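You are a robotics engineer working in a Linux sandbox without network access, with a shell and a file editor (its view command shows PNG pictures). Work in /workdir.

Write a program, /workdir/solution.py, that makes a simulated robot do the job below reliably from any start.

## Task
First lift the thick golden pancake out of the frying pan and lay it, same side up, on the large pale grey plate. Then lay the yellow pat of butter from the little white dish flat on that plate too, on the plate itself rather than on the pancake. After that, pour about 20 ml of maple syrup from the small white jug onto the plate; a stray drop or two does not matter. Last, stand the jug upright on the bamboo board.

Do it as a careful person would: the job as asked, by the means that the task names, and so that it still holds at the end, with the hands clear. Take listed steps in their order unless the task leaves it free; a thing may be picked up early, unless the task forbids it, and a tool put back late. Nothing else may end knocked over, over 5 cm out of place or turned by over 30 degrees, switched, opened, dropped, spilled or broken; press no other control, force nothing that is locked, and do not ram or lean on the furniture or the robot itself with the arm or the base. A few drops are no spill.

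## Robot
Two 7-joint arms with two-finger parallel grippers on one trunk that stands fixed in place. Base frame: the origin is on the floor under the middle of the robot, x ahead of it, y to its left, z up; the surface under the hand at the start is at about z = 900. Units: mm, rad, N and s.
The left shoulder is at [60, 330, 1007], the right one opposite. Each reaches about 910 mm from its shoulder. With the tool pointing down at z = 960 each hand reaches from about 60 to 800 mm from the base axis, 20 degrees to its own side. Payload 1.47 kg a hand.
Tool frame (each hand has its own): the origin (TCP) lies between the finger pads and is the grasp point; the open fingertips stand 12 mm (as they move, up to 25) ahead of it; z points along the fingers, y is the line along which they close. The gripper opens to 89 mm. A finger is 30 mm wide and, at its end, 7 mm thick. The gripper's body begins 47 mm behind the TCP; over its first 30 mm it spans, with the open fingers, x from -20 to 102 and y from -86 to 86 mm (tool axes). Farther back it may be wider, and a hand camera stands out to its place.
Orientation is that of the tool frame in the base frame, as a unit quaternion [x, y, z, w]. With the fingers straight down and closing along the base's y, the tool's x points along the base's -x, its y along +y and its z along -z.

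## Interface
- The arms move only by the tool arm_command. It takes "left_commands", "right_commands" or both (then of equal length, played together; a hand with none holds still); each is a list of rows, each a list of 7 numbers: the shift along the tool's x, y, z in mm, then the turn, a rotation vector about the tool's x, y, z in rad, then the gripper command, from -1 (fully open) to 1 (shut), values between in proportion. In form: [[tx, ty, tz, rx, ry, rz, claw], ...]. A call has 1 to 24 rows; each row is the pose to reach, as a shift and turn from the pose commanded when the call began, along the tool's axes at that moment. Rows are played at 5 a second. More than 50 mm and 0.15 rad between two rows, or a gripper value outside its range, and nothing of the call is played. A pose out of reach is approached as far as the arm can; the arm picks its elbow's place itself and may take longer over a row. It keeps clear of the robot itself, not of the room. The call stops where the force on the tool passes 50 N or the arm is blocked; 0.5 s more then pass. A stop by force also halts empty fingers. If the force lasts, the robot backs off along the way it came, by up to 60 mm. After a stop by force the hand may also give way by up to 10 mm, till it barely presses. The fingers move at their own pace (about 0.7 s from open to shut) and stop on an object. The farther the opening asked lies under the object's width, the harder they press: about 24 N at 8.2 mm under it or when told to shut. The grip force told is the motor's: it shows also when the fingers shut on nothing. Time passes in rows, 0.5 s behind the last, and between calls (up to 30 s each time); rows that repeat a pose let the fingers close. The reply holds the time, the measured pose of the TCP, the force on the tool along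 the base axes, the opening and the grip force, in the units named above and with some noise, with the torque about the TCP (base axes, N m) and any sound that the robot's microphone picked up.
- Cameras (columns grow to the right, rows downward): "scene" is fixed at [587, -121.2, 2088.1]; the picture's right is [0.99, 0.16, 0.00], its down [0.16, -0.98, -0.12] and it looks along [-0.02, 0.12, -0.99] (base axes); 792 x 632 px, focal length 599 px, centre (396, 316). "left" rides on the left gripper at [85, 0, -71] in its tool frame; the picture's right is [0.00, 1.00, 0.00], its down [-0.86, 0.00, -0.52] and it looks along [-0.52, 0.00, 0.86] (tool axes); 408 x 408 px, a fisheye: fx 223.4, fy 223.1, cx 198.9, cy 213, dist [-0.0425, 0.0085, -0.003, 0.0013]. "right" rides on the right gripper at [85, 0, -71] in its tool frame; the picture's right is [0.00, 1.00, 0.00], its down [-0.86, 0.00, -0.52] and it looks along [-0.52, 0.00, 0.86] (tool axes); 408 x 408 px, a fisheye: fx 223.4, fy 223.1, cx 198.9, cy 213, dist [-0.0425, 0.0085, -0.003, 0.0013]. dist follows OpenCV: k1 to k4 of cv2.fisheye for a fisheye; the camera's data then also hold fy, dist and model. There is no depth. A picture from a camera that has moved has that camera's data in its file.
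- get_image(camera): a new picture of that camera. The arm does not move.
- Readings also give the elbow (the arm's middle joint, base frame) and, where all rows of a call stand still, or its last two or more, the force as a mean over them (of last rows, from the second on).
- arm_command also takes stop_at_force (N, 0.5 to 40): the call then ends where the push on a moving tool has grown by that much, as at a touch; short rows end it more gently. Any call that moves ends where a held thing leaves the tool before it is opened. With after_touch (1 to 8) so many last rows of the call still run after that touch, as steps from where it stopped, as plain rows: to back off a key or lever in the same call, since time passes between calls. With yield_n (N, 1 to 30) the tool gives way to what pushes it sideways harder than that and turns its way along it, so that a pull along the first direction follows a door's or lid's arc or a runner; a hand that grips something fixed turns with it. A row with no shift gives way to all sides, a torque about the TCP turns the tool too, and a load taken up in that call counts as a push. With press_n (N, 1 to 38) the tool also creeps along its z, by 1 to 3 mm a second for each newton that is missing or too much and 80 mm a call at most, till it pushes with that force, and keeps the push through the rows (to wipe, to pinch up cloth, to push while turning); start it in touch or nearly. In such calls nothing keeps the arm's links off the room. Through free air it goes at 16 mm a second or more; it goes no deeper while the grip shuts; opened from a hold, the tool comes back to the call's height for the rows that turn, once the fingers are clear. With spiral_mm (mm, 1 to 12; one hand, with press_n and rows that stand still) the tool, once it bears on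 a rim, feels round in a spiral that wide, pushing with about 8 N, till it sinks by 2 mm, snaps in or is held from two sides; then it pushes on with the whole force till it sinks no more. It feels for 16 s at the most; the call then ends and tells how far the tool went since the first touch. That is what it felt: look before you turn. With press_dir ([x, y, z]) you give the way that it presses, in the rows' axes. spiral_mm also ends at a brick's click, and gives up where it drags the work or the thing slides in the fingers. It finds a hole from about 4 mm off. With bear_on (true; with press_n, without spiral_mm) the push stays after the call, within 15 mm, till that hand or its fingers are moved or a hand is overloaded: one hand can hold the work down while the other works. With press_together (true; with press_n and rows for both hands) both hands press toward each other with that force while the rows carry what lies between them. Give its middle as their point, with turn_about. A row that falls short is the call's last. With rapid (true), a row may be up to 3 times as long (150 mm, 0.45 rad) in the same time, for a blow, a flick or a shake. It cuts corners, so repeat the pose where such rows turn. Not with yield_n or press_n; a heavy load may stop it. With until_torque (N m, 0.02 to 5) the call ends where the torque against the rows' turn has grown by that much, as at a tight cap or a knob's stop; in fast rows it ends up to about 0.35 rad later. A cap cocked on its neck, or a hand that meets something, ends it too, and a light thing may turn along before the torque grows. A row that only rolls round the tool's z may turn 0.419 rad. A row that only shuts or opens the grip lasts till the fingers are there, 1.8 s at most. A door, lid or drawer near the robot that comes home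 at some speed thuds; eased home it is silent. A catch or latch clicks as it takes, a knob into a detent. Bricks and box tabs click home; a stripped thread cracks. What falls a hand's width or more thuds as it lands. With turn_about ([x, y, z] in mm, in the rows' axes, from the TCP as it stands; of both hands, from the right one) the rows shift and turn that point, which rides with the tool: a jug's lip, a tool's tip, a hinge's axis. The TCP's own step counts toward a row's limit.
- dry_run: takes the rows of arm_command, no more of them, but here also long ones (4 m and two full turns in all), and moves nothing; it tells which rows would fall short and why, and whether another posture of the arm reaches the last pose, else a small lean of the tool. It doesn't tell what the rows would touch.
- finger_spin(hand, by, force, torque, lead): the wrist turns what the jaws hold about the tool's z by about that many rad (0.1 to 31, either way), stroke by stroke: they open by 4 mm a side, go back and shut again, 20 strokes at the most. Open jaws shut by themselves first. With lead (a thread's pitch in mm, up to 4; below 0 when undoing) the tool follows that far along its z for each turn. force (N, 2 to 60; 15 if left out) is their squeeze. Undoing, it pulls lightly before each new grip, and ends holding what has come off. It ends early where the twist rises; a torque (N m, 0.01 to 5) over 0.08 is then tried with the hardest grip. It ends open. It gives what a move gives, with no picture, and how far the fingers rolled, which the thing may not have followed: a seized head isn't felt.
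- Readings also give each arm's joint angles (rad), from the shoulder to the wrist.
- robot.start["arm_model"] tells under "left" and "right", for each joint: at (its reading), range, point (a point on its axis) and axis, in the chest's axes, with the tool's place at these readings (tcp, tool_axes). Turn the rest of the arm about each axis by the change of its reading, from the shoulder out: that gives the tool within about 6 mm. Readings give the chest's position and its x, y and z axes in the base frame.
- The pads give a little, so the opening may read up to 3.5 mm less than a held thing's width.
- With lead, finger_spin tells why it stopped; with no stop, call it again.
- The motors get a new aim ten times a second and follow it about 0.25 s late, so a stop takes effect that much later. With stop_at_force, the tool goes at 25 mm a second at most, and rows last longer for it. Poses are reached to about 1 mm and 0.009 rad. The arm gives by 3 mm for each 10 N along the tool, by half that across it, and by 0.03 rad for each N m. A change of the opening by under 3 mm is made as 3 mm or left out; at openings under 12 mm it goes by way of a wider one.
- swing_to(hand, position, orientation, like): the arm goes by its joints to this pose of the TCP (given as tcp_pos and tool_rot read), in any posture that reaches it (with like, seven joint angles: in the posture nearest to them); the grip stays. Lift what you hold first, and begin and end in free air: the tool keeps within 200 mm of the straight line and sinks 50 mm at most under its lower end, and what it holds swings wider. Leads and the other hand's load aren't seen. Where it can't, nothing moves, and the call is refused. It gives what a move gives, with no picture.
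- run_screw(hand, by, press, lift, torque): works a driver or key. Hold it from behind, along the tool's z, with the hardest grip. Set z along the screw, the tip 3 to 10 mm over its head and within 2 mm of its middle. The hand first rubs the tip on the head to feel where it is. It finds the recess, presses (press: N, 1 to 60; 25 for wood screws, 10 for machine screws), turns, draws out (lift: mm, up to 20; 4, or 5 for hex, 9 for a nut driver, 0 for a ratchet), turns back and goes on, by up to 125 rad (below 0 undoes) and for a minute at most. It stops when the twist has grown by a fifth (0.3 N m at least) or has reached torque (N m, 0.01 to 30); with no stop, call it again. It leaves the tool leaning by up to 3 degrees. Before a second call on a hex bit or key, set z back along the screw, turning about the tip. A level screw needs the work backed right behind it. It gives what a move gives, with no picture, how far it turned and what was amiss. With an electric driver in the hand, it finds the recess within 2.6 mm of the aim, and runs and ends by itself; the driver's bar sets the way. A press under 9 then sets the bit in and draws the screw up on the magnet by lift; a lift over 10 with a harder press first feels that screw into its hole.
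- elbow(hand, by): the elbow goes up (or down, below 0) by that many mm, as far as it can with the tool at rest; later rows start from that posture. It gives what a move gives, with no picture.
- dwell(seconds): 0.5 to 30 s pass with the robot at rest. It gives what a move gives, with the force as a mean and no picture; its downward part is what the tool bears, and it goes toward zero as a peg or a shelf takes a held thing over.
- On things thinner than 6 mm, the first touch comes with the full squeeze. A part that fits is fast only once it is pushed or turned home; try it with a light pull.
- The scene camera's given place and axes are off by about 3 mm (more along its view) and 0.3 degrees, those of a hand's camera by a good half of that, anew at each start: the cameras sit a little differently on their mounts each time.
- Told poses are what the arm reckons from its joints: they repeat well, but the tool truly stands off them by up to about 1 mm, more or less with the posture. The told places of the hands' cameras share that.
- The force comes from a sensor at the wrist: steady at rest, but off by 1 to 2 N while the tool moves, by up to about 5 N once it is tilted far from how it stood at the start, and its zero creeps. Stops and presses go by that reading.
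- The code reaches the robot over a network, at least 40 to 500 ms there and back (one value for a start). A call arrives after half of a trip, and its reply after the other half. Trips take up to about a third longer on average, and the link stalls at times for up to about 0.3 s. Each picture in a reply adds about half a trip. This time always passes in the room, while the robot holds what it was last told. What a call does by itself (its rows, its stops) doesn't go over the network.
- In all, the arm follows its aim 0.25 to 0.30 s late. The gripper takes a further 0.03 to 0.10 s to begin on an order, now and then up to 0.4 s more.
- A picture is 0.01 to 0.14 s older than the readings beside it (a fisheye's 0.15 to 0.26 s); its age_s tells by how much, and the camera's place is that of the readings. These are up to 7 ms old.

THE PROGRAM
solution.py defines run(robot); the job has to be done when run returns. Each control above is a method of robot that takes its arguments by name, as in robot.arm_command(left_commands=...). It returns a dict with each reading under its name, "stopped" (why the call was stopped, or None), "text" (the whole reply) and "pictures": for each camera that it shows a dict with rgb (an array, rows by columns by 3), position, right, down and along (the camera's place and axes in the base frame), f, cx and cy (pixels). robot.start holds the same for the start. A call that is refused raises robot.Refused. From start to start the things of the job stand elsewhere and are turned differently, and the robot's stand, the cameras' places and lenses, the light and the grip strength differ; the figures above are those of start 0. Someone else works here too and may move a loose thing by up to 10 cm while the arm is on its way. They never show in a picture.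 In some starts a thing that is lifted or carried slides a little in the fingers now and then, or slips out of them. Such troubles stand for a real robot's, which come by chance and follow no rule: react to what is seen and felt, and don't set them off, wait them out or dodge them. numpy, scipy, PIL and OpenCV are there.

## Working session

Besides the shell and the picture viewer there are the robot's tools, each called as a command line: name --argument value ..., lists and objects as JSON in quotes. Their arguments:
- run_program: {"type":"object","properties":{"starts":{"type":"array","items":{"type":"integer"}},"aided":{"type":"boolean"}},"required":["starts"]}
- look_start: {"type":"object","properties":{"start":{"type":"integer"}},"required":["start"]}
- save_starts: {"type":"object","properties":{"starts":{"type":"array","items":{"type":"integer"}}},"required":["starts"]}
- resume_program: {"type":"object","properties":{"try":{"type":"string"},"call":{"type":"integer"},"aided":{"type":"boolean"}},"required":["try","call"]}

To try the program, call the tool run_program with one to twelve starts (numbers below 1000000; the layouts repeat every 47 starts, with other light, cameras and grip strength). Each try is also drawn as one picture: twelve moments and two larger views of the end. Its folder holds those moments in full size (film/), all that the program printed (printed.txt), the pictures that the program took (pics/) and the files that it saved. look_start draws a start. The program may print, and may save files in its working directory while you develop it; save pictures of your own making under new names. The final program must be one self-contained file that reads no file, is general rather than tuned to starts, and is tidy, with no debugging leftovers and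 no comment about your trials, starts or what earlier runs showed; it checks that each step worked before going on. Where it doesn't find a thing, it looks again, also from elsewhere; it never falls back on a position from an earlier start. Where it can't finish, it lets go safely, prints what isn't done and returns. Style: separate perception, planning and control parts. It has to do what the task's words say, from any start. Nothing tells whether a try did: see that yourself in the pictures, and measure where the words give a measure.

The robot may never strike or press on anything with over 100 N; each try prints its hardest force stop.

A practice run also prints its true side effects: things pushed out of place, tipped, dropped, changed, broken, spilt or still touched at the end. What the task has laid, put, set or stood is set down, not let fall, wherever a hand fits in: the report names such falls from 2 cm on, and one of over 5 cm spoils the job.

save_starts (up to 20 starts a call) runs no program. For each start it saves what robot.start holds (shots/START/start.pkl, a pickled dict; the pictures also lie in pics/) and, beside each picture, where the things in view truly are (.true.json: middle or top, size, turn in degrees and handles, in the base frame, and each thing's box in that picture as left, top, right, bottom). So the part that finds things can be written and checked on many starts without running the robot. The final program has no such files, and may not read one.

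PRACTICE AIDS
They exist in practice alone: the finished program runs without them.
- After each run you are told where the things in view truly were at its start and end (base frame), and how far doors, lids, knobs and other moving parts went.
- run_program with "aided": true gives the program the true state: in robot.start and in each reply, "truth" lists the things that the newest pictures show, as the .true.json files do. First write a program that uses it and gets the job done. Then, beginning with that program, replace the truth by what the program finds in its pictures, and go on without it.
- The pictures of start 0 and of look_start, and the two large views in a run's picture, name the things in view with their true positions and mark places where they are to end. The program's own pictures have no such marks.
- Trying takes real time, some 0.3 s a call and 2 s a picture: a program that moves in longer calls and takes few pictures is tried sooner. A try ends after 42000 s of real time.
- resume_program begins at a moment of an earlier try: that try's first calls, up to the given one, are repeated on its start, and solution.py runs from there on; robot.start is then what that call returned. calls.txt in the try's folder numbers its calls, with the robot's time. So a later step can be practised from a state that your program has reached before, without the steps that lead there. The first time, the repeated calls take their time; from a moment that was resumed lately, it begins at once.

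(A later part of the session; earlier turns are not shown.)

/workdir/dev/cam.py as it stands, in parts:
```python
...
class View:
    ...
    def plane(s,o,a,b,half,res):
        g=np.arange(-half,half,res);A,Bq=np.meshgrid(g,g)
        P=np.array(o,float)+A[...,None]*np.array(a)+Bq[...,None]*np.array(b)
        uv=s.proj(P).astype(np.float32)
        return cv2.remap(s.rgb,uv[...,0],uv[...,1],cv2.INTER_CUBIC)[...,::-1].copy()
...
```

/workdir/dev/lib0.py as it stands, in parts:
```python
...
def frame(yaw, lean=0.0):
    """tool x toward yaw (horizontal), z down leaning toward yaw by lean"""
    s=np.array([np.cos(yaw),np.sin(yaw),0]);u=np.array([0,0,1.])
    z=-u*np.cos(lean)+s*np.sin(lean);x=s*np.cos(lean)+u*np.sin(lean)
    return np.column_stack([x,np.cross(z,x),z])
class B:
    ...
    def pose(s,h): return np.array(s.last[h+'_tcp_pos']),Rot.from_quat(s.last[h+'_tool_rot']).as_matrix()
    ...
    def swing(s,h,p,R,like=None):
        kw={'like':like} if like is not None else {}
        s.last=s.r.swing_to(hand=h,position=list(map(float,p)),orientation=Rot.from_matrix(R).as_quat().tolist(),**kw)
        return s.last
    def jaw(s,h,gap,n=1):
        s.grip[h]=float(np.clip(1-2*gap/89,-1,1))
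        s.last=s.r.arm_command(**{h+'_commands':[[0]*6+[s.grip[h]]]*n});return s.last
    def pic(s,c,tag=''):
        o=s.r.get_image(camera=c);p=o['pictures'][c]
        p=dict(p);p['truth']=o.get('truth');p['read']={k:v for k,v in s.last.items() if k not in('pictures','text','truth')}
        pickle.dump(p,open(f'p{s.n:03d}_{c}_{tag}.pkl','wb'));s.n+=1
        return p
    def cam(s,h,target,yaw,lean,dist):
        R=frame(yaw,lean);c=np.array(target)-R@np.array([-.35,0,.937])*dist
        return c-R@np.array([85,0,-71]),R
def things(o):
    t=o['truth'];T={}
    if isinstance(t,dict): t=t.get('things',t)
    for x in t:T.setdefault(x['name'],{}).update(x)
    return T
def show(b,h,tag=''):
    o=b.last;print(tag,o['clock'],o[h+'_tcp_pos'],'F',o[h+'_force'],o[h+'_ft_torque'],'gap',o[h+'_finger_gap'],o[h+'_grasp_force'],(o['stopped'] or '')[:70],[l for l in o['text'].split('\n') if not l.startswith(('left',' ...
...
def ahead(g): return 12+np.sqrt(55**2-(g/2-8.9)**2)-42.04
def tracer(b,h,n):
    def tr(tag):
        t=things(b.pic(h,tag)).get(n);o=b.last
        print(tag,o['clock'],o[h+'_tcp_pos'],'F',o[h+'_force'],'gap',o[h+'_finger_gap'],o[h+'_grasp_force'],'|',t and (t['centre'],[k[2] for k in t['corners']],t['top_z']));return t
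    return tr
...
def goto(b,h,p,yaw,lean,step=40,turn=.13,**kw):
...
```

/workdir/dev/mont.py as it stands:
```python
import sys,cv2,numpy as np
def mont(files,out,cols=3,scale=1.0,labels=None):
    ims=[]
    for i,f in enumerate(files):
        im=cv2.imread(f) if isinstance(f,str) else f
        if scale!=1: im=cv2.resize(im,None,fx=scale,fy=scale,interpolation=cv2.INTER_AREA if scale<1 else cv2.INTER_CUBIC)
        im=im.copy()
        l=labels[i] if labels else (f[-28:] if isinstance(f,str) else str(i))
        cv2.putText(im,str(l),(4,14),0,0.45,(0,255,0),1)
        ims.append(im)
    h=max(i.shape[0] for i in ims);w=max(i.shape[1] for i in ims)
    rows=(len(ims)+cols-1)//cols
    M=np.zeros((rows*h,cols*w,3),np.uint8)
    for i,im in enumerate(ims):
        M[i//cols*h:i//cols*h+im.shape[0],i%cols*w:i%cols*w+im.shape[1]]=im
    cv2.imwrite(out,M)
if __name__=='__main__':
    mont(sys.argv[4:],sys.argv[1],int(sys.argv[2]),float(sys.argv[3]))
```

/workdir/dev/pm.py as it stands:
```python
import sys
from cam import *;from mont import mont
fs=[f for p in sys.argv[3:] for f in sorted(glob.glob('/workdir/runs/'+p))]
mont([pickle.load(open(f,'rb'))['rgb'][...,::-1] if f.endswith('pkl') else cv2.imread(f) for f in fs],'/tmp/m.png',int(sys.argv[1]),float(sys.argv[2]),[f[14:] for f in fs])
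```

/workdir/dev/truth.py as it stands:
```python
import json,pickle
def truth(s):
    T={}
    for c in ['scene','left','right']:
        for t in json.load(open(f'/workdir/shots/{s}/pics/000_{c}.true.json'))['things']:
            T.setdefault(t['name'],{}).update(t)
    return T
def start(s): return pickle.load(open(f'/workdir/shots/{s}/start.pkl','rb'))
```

View /tmp/m.png

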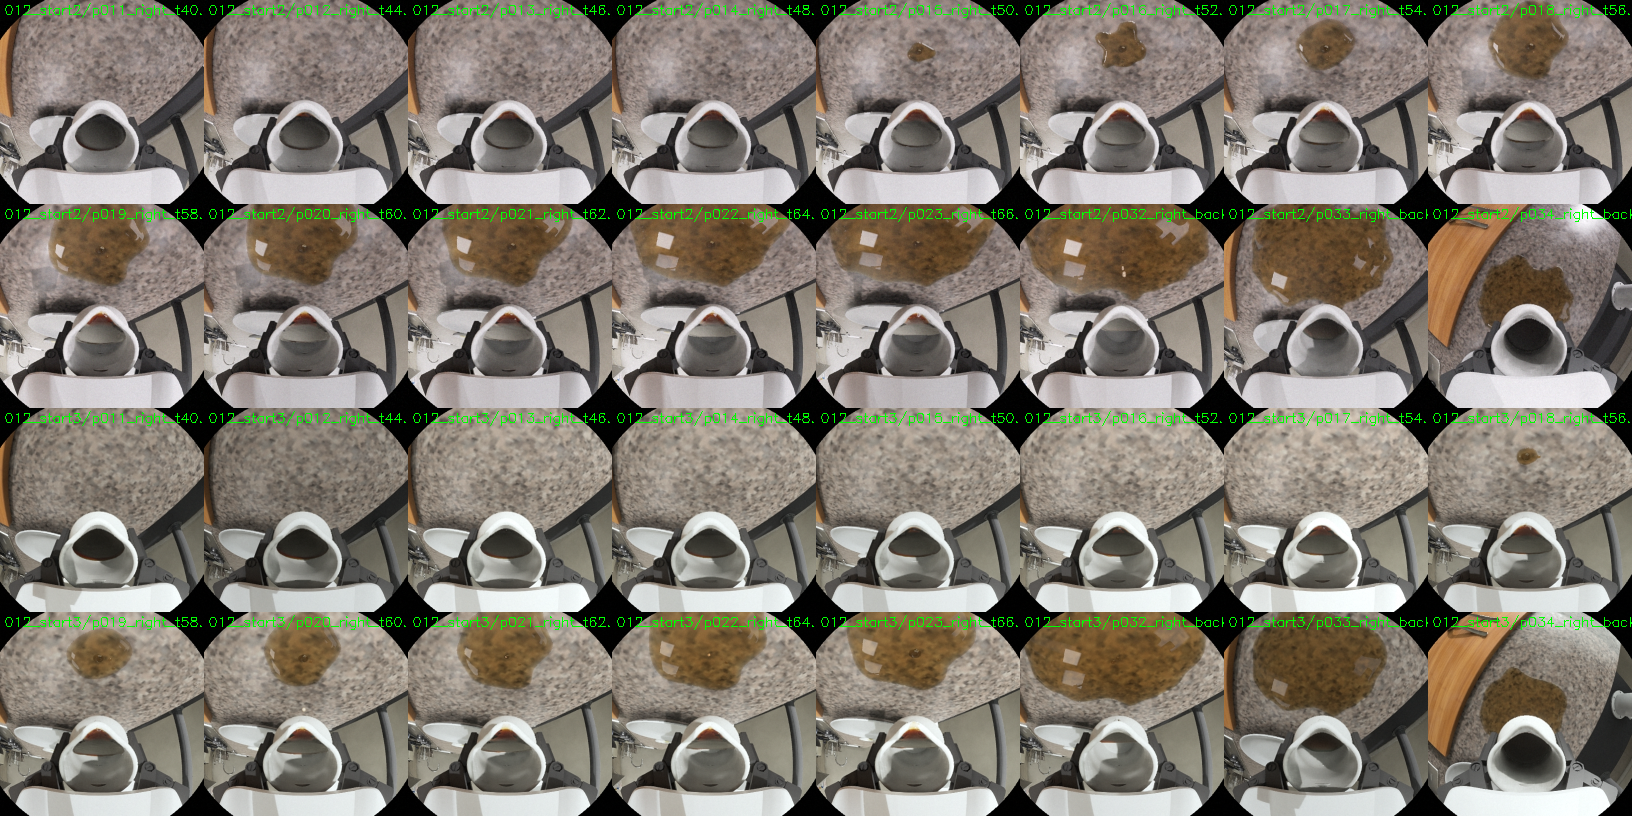

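```bash
cd /workdir; cat >> dev/lib0.py <<'EOF'
def level_jaw(b,h,gap,step=5):
    g0=(1-b.grip[h])*44.5;n=int(np.ceil(abs(gap-g0)/step))
    rows=[[0,0,float(ahead(g0)-ahead(g)),0,0,0,float(1-2*g/89)] for g in np.linspace(g0,gap,n+1)[1:]]
    b.grip[h]=rows[-1][6];b.last=b.r.arm_command(**{h+'_commands':rows+rows[-1:]})
def U(a): return np.array([np.cos(a),np.sin(a),0])
EOF
cat dev/lib0.py > solution.py; cat >> solution.py <<'EOF'
def run(robot):
    b=B(robot);h='left';tr=tracer(b,h,'golden pancake')
    b.swing('right',[330,-450,1200],frame(0),[0,0,0,1.4,0,1.4,0])
    b.swing('left',[330,480,1200],frame(0),[0,0,0,1.4,0,1.4,0])
    T=things(b.pic('scene'));c=np.array(T['golden pancake']['centre']);pl=np.array([*T['serving plate']['centre'][:2],906])
    lean={749:.1,799:.27,849:.47}[int(c[0])];gap=60
    yaw=-.15
    p,R=b.cam(h,c,0,.5,200);goto(b,h,p,0,.5);b.pic(h,'cake')
    R=frame(yaw,lean);low=R@[-15,0,ahead(89)];mid=R@[0,0,ahead(89)-10]
    g=np.array([c[0]-mid[0]-2,c[1]-mid[1]-1,944-low[2]])
    goto(b,h,g+[0,0,60],yaw,lean);b.pic(h,'cake')
    goto(b,h,g+[0,0,10],yaw,lean,step=12);goto(b,h,g-[0,0,5],yaw,lean,step=2,stop_at_force=3);show(b,h,'touch')
    g[2]=b.pose(h)[0][2]+1.5;goto(b,h,g,yaw,lean)
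    level_jaw(b,h,gap);tr('grip');p0=b.pose(h)[0]
    goto(b,h,p0+[0,0,20],yaw,lean,step=8);tr('lift')
    goto(b,h,p0+[-15,0,75],yaw,lean,step=15)
    off=R.T@(np.array([c[0],c[1],944])-p0)
    y1=.3;q=pl+42*U(np.radians(30))-frame(y1,lean)@off
    goto(b,h,[q[0],q[1],p0[2]+75],y1,lean,step=30);tr('over')
    goto(b,h,q+[0,0,15],y1,lean,step=20);goto(b,h,q+[0,0,1],y1,lean,step=3,stop_at_force=3);tr('down')
    level_jaw(b,h,89,8);goto(b,h,q+[0,0,100],y1,lean,step=20);tr('up')
    tr=tracer(b,h,'butter pat');t=T['butter pat'];c=np.array(t['centre'])
    p,R=b.cam(h,c,0,.35,200);goto(b,h,p,0,.35);t=tr('look');b.jaw(h,36)
    c=np.array(t['centre']);k=np.array(t['corners']);d=sorted([k[0]-k[3],k[0]-k[1]],key=np.linalg.norm)[1];d=d*np.sign(d[0]);yaw=np.arctan2(d[1],d[0]);lean=.7
    g=np.array([c[0],c[1],910.5])-frame(yaw,lean)@[-15,0,ahead(21)]
    goto(b,h,g+[0,0,30],yaw,lean);b.pic(h,'butter');goto(b,h,g,yaw,lean,step=6);b.jaw(h,21);tr('grip')
    goto(b,h,g+[0,0,50],yaw,lean,step=12);y1=np.radians(-15)
    q=pl+60*U(np.radians(135))+[0,0,3]-frame(y1,lean)@[-15,0,ahead(21)]
    goto(b,h,q+[0,0,50],y1,lean,step=30);tr('over');goto(b,h,q+[0,0,10],y1,lean,step=15);goto(b,h,q,y1,lean,step=3);b.jaw(h,36);tr('open')
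    goto(b,h,q+[0,0,40],y1,lean,step=8);tr('up')
    p,R=b.cam(h,pl,-.4,.35,260);goto(b,h,p,-.4,.35);b.pic(h,'plate')
EOF
```

```text
(no output)
```

run_program --starts '[11,7,5]' --aided true

```text
start 11: the program ran to its end; ended at 71 s after 42 calls; force stops 0; side effects: none; picture: runs/013_start11/film.png
truly, at the start (base frame, mm): golden pancake middle [849.0, 359.0, 960.0]; serving plate middle [481.0, 95.0, 912.0], turned 91.0 degrees; butter pat middle [470.0, 350.0, 914.0]; syrup jug middle [531.0, -207.0, 940.0], turned -165.0 degrees; bamboo board top [762.0, -160.0, 918.0], turned -90.0 degrees; butter dish middle [470.0, 350.0, 910.0], turned -90.0 degrees; oven temperature dial middle [337.0, 315.0, 806.0], turned to 0.0 degrees (shut 0.0, open 260.0)
truly, at the end (base frame, mm): golden pancake middle [516.0, 114.0, 923.0]; serving plate middle [481.0, 95.0, 912.0], turned 91.0 degrees; butter pat middle [438.0, 134.0, 912.0]; syrup jug middle [531.0, -207.0, 940.0], turned -165.0 degrees; bamboo board top [762.0, -160.0, 918.0], turned -90.0 degrees; butter dish middle [470.0, 350.0, 910.0], turned -90.0 degrees; oven temperature dial middle [337.0, 315.0, 806.0], turned to 0.0 degrees (shut 0.0, open 260.0); front right knob middle [677.0, 365.0, 916.0], turned to 0.0 degrees (shut 0.0, open 160.0); back right knob middle [677.0, 445.0, 916.0], turned to 0.0 degrees (shut 0.0, open 160.0)
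truly, parts that move: oven temperature dial turns from 0 (shut) to 260 (open) degrees: 0 at the start, 0 to 0 on the way, 0 at the end; oven mode dial turns from 0 (shut) to 270 (open) degrees: 0 at the start, 0 to 0 on the way, 0 at the end; back right knob turns from 0 (shut) to 160 (open) degrees: 0 at the start, 0 to 0 on the way, 0 at the end; back left knob turns from 0 (shut) to 160 (open) degrees: 0 at the start, 0 to 0 on the way, 0 at the end; front right knob turns from 0 (shut) to 160 (open) degrees: 0 at the start, 0 to 0 on the way, 0 at the end; front left knob turns from 0 (shut) to 160 (open) degrees: 0 at the start, 0 to 0 on the way, 0 at the end; top kitchen unit drawer slides from 0 (shut) to 475 (open) mm: 0 at the start, 0 to 0 on the way, 0 at the end; second kitchen unit drawer slides from 0 (shut) to 475 (open) mm: 0 at the start, 0 to 0 on the way, 0 at the end
STOP stopped in row 8 (left hand): the force on the tool changed by as much as was asked; the c
touch 19.9 [846.1, 358.2, 962.1] F [-0.5, 0.0, 0.3] [0.06, -0.07, 0.04] gap 88.8 0.3 stopped in row 8 (left hand): the force on the tool changed by as much 
grip 24.3 [842.6, 358.5, 972.1] F [-0.5, -0.2, -0.5] gap 58.9 2.5 | ([849.0, 356.0, 961.0], [954.0, 962.0, 973.0, 951.0], 979.0)
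lift 26.5 [842.3, 358.6, 992.1] F [-0.7, 0.1, -0.8] gap 58.9 2.3 | ([848.0, 357.0, 976.0], [967.0, 974.0, 983.0, 969.0], 997.0)
over 32.9 [511.8, 113.3, 1047.0] F [-0.6, -0.1, -1.2] gap 58.3 1.3 | ([517.0, 114.0, 1026.0], [1022.0, 1015.0, 1026.0, 1032.0], 1049.0)
down 37.6 [511.9, 113.0, 936.2] F [-0.6, 0.1, 0.7] gap 58.9 2.9 | ([517.0, 114.0, 923.0], [914.0, 915.0, 918.0, 935.0], 942.0)
up 42.6 [511.9, 113.2, 1034.0] F [-0.5, 0.1, 0.0] gap 88.8 0.1 | ([516.0, 114.0, 923.0], [917.0, 918.0, 923.0, 927.0], 940.0)
look 45.6 [415.9, 350.3, 1018.0] F [-0.7, -0.2, -0.5] gap 88.8 0.2 | ([470.0, 350.0, 914.0], [914.0, 914.0, 914.0, 914.0], 919.0)
grip 53.8 [465.4, 348.8, 939.3] F [-0.6, 0.5, -0.2] gap 21.6 1.8 | ([470.0, 349.0, 914.0], [914.0, 914.0, 914.0, 914.0], 919.0)
over 59.2 [433.8, 138.7, 987.1] F [-0.4, 0.1, -0.7] gap 21.6 1.2 | ([438.0, 137.0, 961.0], [961.0, 962.0, 962.0, 961.0], 967.0)
open 64.6 [433.9, 138.0, 937.6] F [-0.6, -0.2, -0.4] gap 35.6 0.0 | ([438.0, 134.0, 912.0], [912.0, 912.0, 912.0, 912.0], 917.0)
up 67.5 [434.8, 138.5, 977.8] F [-0.3, -0.2, -0.8] gap 35.6 0.2 | ([438.0, 134.0, 912.0], [912.0, 912.0, 912.0, 912.0], 917.0)

start 7: the program ran to its end; ended at 65 s after 42 calls; force stops 0; side effects: none; picture: runs/013_start7/film.png
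truly, at the start (base frame, mm): golden pancake middle [799.0, 309.0, 960.0]; serving plate middle [402.0, 60.0, 912.0], turned -88.0 degrees; butter pat middle [420.0, 300.0, 914.0]; syrup jug middle [393.0, -293.0, 940.0], turned -151.0 degrees; bamboo board top [712.0, -210.0, 918.0], turned -90.0 degrees; butter dish middle [420.0, 300.0, 910.0], turned -90.0 degrees
truly, at the end (base frame, mm): golden pancake middle [438.0, 79.0, 922.0]; serving plate middle [402.0, 60.0, 912.0], turned -88.0 degrees; butter pat middle [359.0, 98.0, 912.0]; syrup jug middle [393.0, -293.0, 940.0], turned -151.0 degrees; bamboo board top [712.0, -210.0, 918.0], turned -90.0 degrees; butter dish middle [420.0, 300.0, 910.0], turned -90.0 degrees; front right knob middle [627.0, 315.0, 916.0], turned to 0.0 degrees (shut 0.0, open 160.0); small dark pancake middle [642.0, -578.0, 929.0]; back right knob middle [627.0, 395.0, 916.0], turned to 0.0 degrees (shut 0.0, open 160.0)
truly, parts that move: back left knob turns from 0 (shut) to 160 (open) degrees: 0 at the start, 0 to 0 on the way, 0 at the end; oven mode dial turns from 0 (shut) to 270 (open) degrees: 0 at the start, 0 to 0 on the way, 0 at the end; front left knob turns from 0 (shut) to 160 (open) degrees: 0 at the start, 0 to 0 on the way, 0 at the end; back right knob turns from 0 (shut) to 160 (open) degrees: 0 at the start, 0 to 0 on the way, 0 at the end; front right knob turns from 0 (shut) to 160 (open) degrees: 0 at the start, 0 to 0 on the way, 0 at the end; oven temperature dial turns from 0 (shut) to 260 (open) degrees: 0 at the start, 0 to 0 on the way, 0 at the end; top kitchen unit drawer slides from 0 (shut) to 475 (open) mm: 0 at the start, 0 to 0 on the way, 0 at the end; second kitchen unit drawer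 slides from 0 (shut) to 475 (open) mm: 0 at the start, 0 to 0 on the way, 0 at the end
STOP stopped in row 6 (left hand): the force on the tool changed by as much as was asked; the c
touch 18.7 [797.0, 307.8, 959.7] F [-0.1, 0.0, 0.5] [0.04, 0.04, 0.0] gap 88.7 0.0 stopped in row 6 (left hand): the force on the tool changed by as much 
grip 22.2 [794.2, 308.6, 969.3] F [0.1, -0.1, 0.2] gap 58.0 2.9 | ([798.0, 308.0, 961.0], [955.0, 961.0, 972.0, 956.0], 980.0)
lift 24.4 [794.0, 308.5, 989.6] F [-0.1, -0.1, -0.7] gap 57.7 2.8 | ([798.0, 308.0, 979.0], [973.0, 980.0, 991.0, 974.0], 998.0)
over 30.6 [433.9, 79.0, 1042.7] F [0.3, 0.0, -0.6] gap 57.7 1.9 | ([438.0, 80.0, 1028.0], [1021.0, 1020.0, 1027.0, 1033.0], 1049.0)
down 34.9 [434.3, 78.0, 932.4] F [0.3, -0.3, 0.9] gap 58.0 2.8 | ([439.0, 79.0, 923.0], [918.0, 916.0, 924.0, 935.0], 942.0)
up 39.7 [433.7, 78.7, 1031.5] F [0.0, 0.1, -0.1] gap 88.7 0.1 | ([438.0, 79.0, 922.0], [912.0, 918.0, 923.0, 929.0], 940.0)
look 42.4 [366.2, 300.2, 1018.3] F [-0.1, 0.0, -0.2] gap 88.7 0.1 | ([420.0, 300.0, 914.0], [914.0, 914.0, 914.0, 914.0], 919.0)
grip 49.8 [415.5, 299.5, 939.6] F [0.2, -0.2, 0.3] gap 21.7 0.8 | ([420.0, 300.0, 914.0], [914.0, 914.0, 914.0, 914.0], 919.0)
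over 54.8 [355.1, 102.9, 986.8] F [0.0, -0.1, 0.0] gap 21.1 0.6 | ([359.0, 102.0, 960.0], [961.0, 961.0, 961.0, 960.0], 966.0)
open 59.9 [355.1, 103.2, 937.5] F [0.3, -0.3, 0.1] gap 35.6 0.0 | ([359.0, 98.0, 912.0], [912.0, 912.0, 912.0, 912.0], 917.0)
up 62.6 [355.0, 103.1, 977.5] F [0.4, -0.5, 0.3] gap 35.6 0.0 | ([359.0, 98.0, 912.0], [912.0, 912.0, 912.0, 912.0], 917.0)

start 5: the program ran to its end; ended at 52 s after 42 calls; force stops 0; side effects: none; picture: runs/013_start5/film.png
truly, at the start (base frame, mm): golden pancake middle [749.0, 409.0, 960.0]; serving plate middle [374.0, 106.0, 912.0], turned 0.0 degrees; butter pat middle [370.0, 400.0, 914.0]; syrup jug middle [338.0, -198.0, 940.0], turned -108.0 degrees; bamboo board top [662.0, -110.0, 918.0], turned -90.0 degrees; butter dish middle [370.0, 400.0, 910.0], turned -90.0 degrees
truly, at the end (base frame, mm): golden pancake middle [411.0, 126.0, 922.0]; serving plate middle [374.0, 106.0, 912.0], turned 0.0 degrees; butter pat middle [332.0, 153.0, 912.0]; syrup jug middle [338.0, -198.0, 940.0], turned -108.0 degrees; bamboo board top [662.0, -110.0, 918.0], turned -90.0 degrees; butter dish middle [370.0, 400.0, 910.0], turned -90.0 degrees; small dark pancake middle [592.0, -478.0, 929.0]; front right knob middle [577.0, 415.0, 916.0], turned to 0.0 degrees (shut 0.0, open 160.0); cooling rack middle [650.0, -475.0, 908.0], turned -88.0 degrees; bamboo board middle [662.0, -110.0, 909.0], turned -90.0 degrees
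truly, parts that move: back right knob turns from 0 (shut) to 160 (open) degrees: 0 at the start, 0 to 0 on the way, 0 at the end; front right knob turns from 0 (shut) to 160 (open) degrees: 0 at the start, 0 to 0 on the way, 0 at the end; back left knob turns from 0 (shut) to 160 (open) degrees: 0 at the start, 0 to 0 on the way, 0 at the end; front left knob turns from 0 (shut) to 160 (open) degrees: 0 at the start, 0 to 0 on the way, 0 at the end; oven temperature dial turns from 0 (shut) to 260 (open) degrees: 0 at the start, 0 to 0 on the way, 0 at the end; top kitchen unit drawer slides from 0 (shut) to 475 (open) mm: 0 at the start, 0 to 0 on the way, 0 at the end; second kitchen unit drawer slides from 0 (shut) to 475 (open) mm: 0 at the start, 0 to 0 on the way, 0 at the end; oven mode dial turns from 0 (shut) to 270 (open) degrees: 0 at the start, 0 to 0 on the way, 0 at the end
STOP stopped in row 7 (left hand): the force on the tool changed by as much as was asked; the c
touch 15.7 [746.9, 407.8, 957.4] F [-0.1, 0.1, 0.3] [0.01, 0.0, 0.02] gap 88.8 0.5 stopped in row 7 (left hand): the force on the tool changed by as much 
grip 18.6 [746.1, 408.4, 968.0] F [-0.1, 0.1, -0.7] gap 59.2 2.2 | ([749.0, 407.0, 961.0], [955.0, 961.0, 972.0, 956.0], 980.0)
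lift 19.9 [746.1, 408.2, 987.2] F [0.1, 0.5, -0.7] gap 59.2 2.3 | ([749.0, 407.0, 980.0], [970.0, 980.0, 991.0, 975.0], 998.0)
over 25.1 [409.1, 123.5, 1044.3] F [-0.1, 0.2, -0.8] gap 59.2 1.8 | ([412.0, 124.0, 1035.0], [1030.0, 1028.0, 1036.0, 1047.0], 1055.0)
down 28.5 [408.0, 125.0, 931.9] F [0.1, 0.5, -0.6] gap 59.2 2.3 | ([411.0, 125.0, 924.0], [918.0, 916.0, 924.0, 935.0], 943.0)
up 32.1 [408.4, 126.0, 1029.9] F [0.0, 0.2, 0.0] gap 88.8 0.1 | ([411.0, 126.0, 922.0], [912.0, 912.0, 912.0, 934.0], 940.0)
look 34.6 [315.2, 399.3, 1017.3] F [0.1, 0.3, 0.1] gap 88.8 0.0 | ([370.0, 400.0, 914.0], [914.0, 914.0, 914.0, 914.0], 919.0)
grip 40.2 [365.8, 399.7, 939.0] F [0.8, 0.4, -0.1] gap 21.2 1.2 | ([370.0, 400.0, 914.0], [914.0, 914.0, 914.0, 914.0], 919.0)
over 44.4 [328.5, 148.1, 987.3] F [0.4, 0.5, 0.1] gap 21.2 1.0 | ([333.0, 147.0, 961.0], [961.0, 962.0, 962.0, 961.0], 967.0)
open 48.2 [326.6, 150.0, 937.8] F [0.1, 0.3, -0.4] gap 35.9 0.0 | ([332.0, 153.0, 912.0], [912.0, 912.0, 912.0, 912.0], 917.0)
up 50.0 [327.6, 149.1, 977.7] F [0.2, 0.5, -0.3] gap 35.9 0.1 | ([332.0, 153.0, 912.0], [912.0, 912.0, 912.0, 912.0], 917.0)
```

```bash
cd /workdir/dev; python pm.py 7 0.7 '013_start11/*left*.pkl' '013_start7/p00[1-7]*left*.pkl'
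```

```text
(no output)
```

View /tmp/m.png

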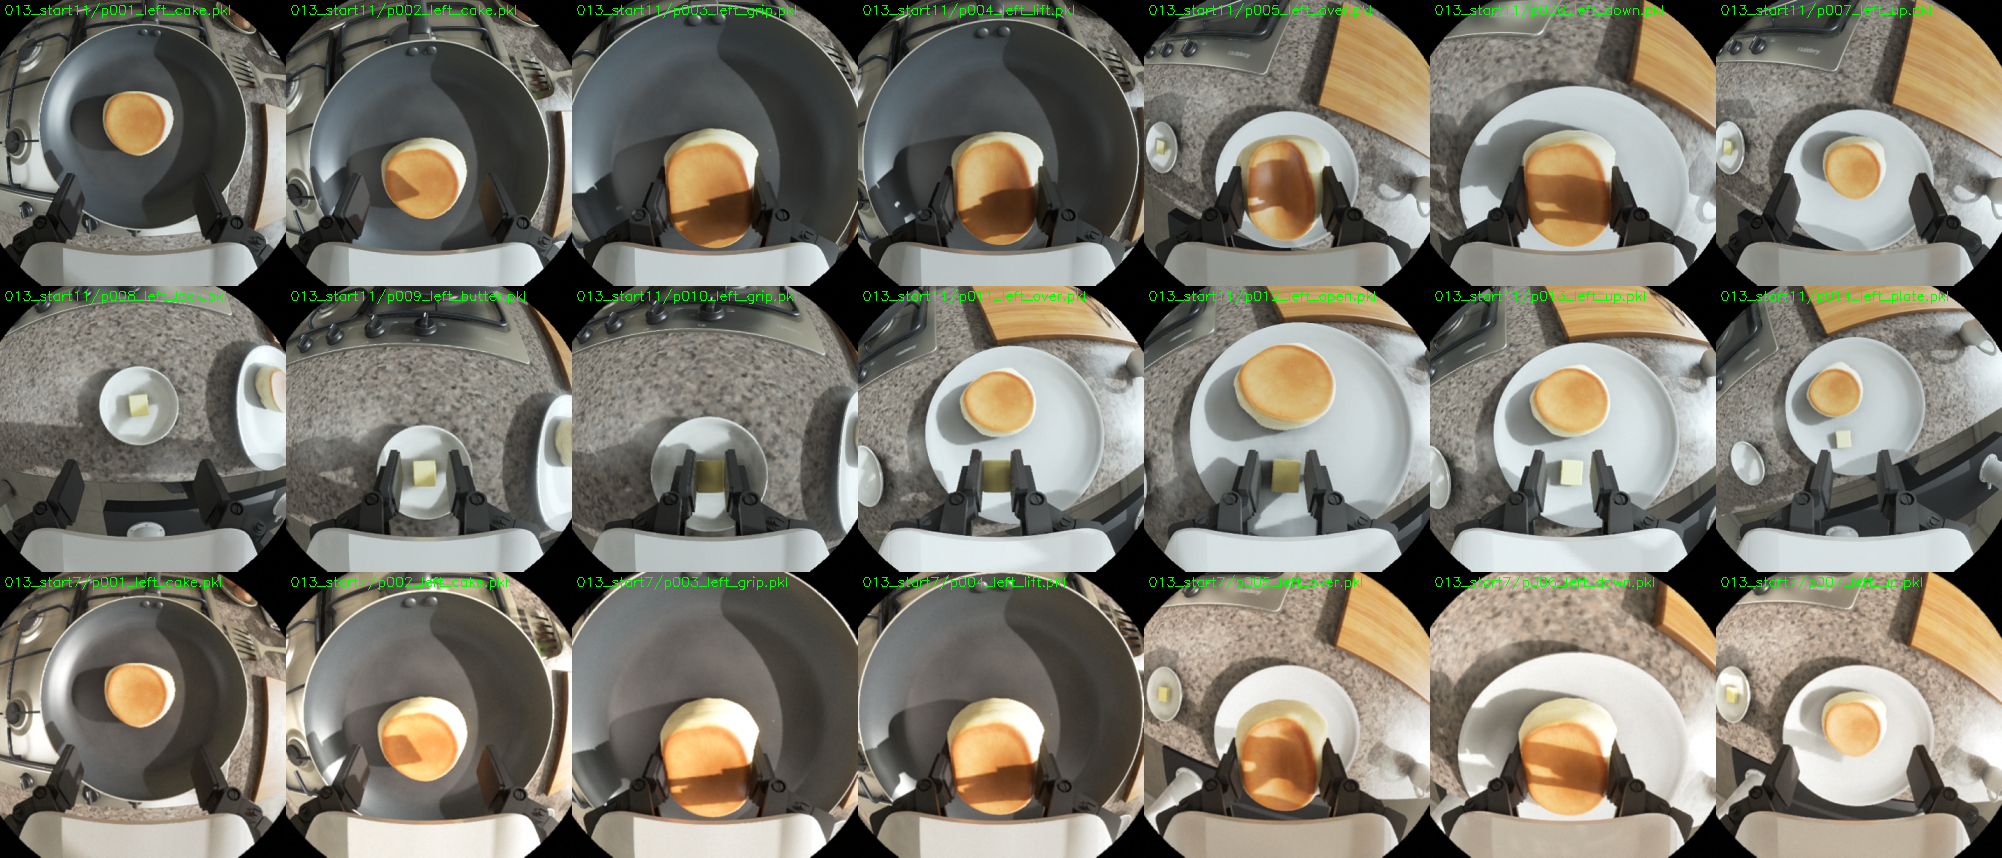

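```bash
cd /workdir/dev; python -c "
from truth import *
import numpy as np
P=np.array([[*start(s)['pictures']['scene']['position'],start(s)['pictures']['scene']['f']] for s in range(35)]);print(P.min(0),P.max(0))
from cam import *
from mont import mont
ims=[]
for s in range(0,35,3):
    v=View(start(s)['pictures']['scene']);ims.append(v.plane([600,30,925],[0,-1,0],[-1,0,0],600,3)[50:350])
mont(ims,'/tmp/m.png',4)
print(start(0)['pictures']['left'].keys())
"
```

```text
[ 274.1 -418.8 2011.2  445.3] [ 871.2  250.5 2112.6  745.1]
dict_keys(['position', 'right', 'down', 'along', 'f', 'cx', 'cy', 'fy', 'dist', 'model', 'age_s', 'rgb'])
```

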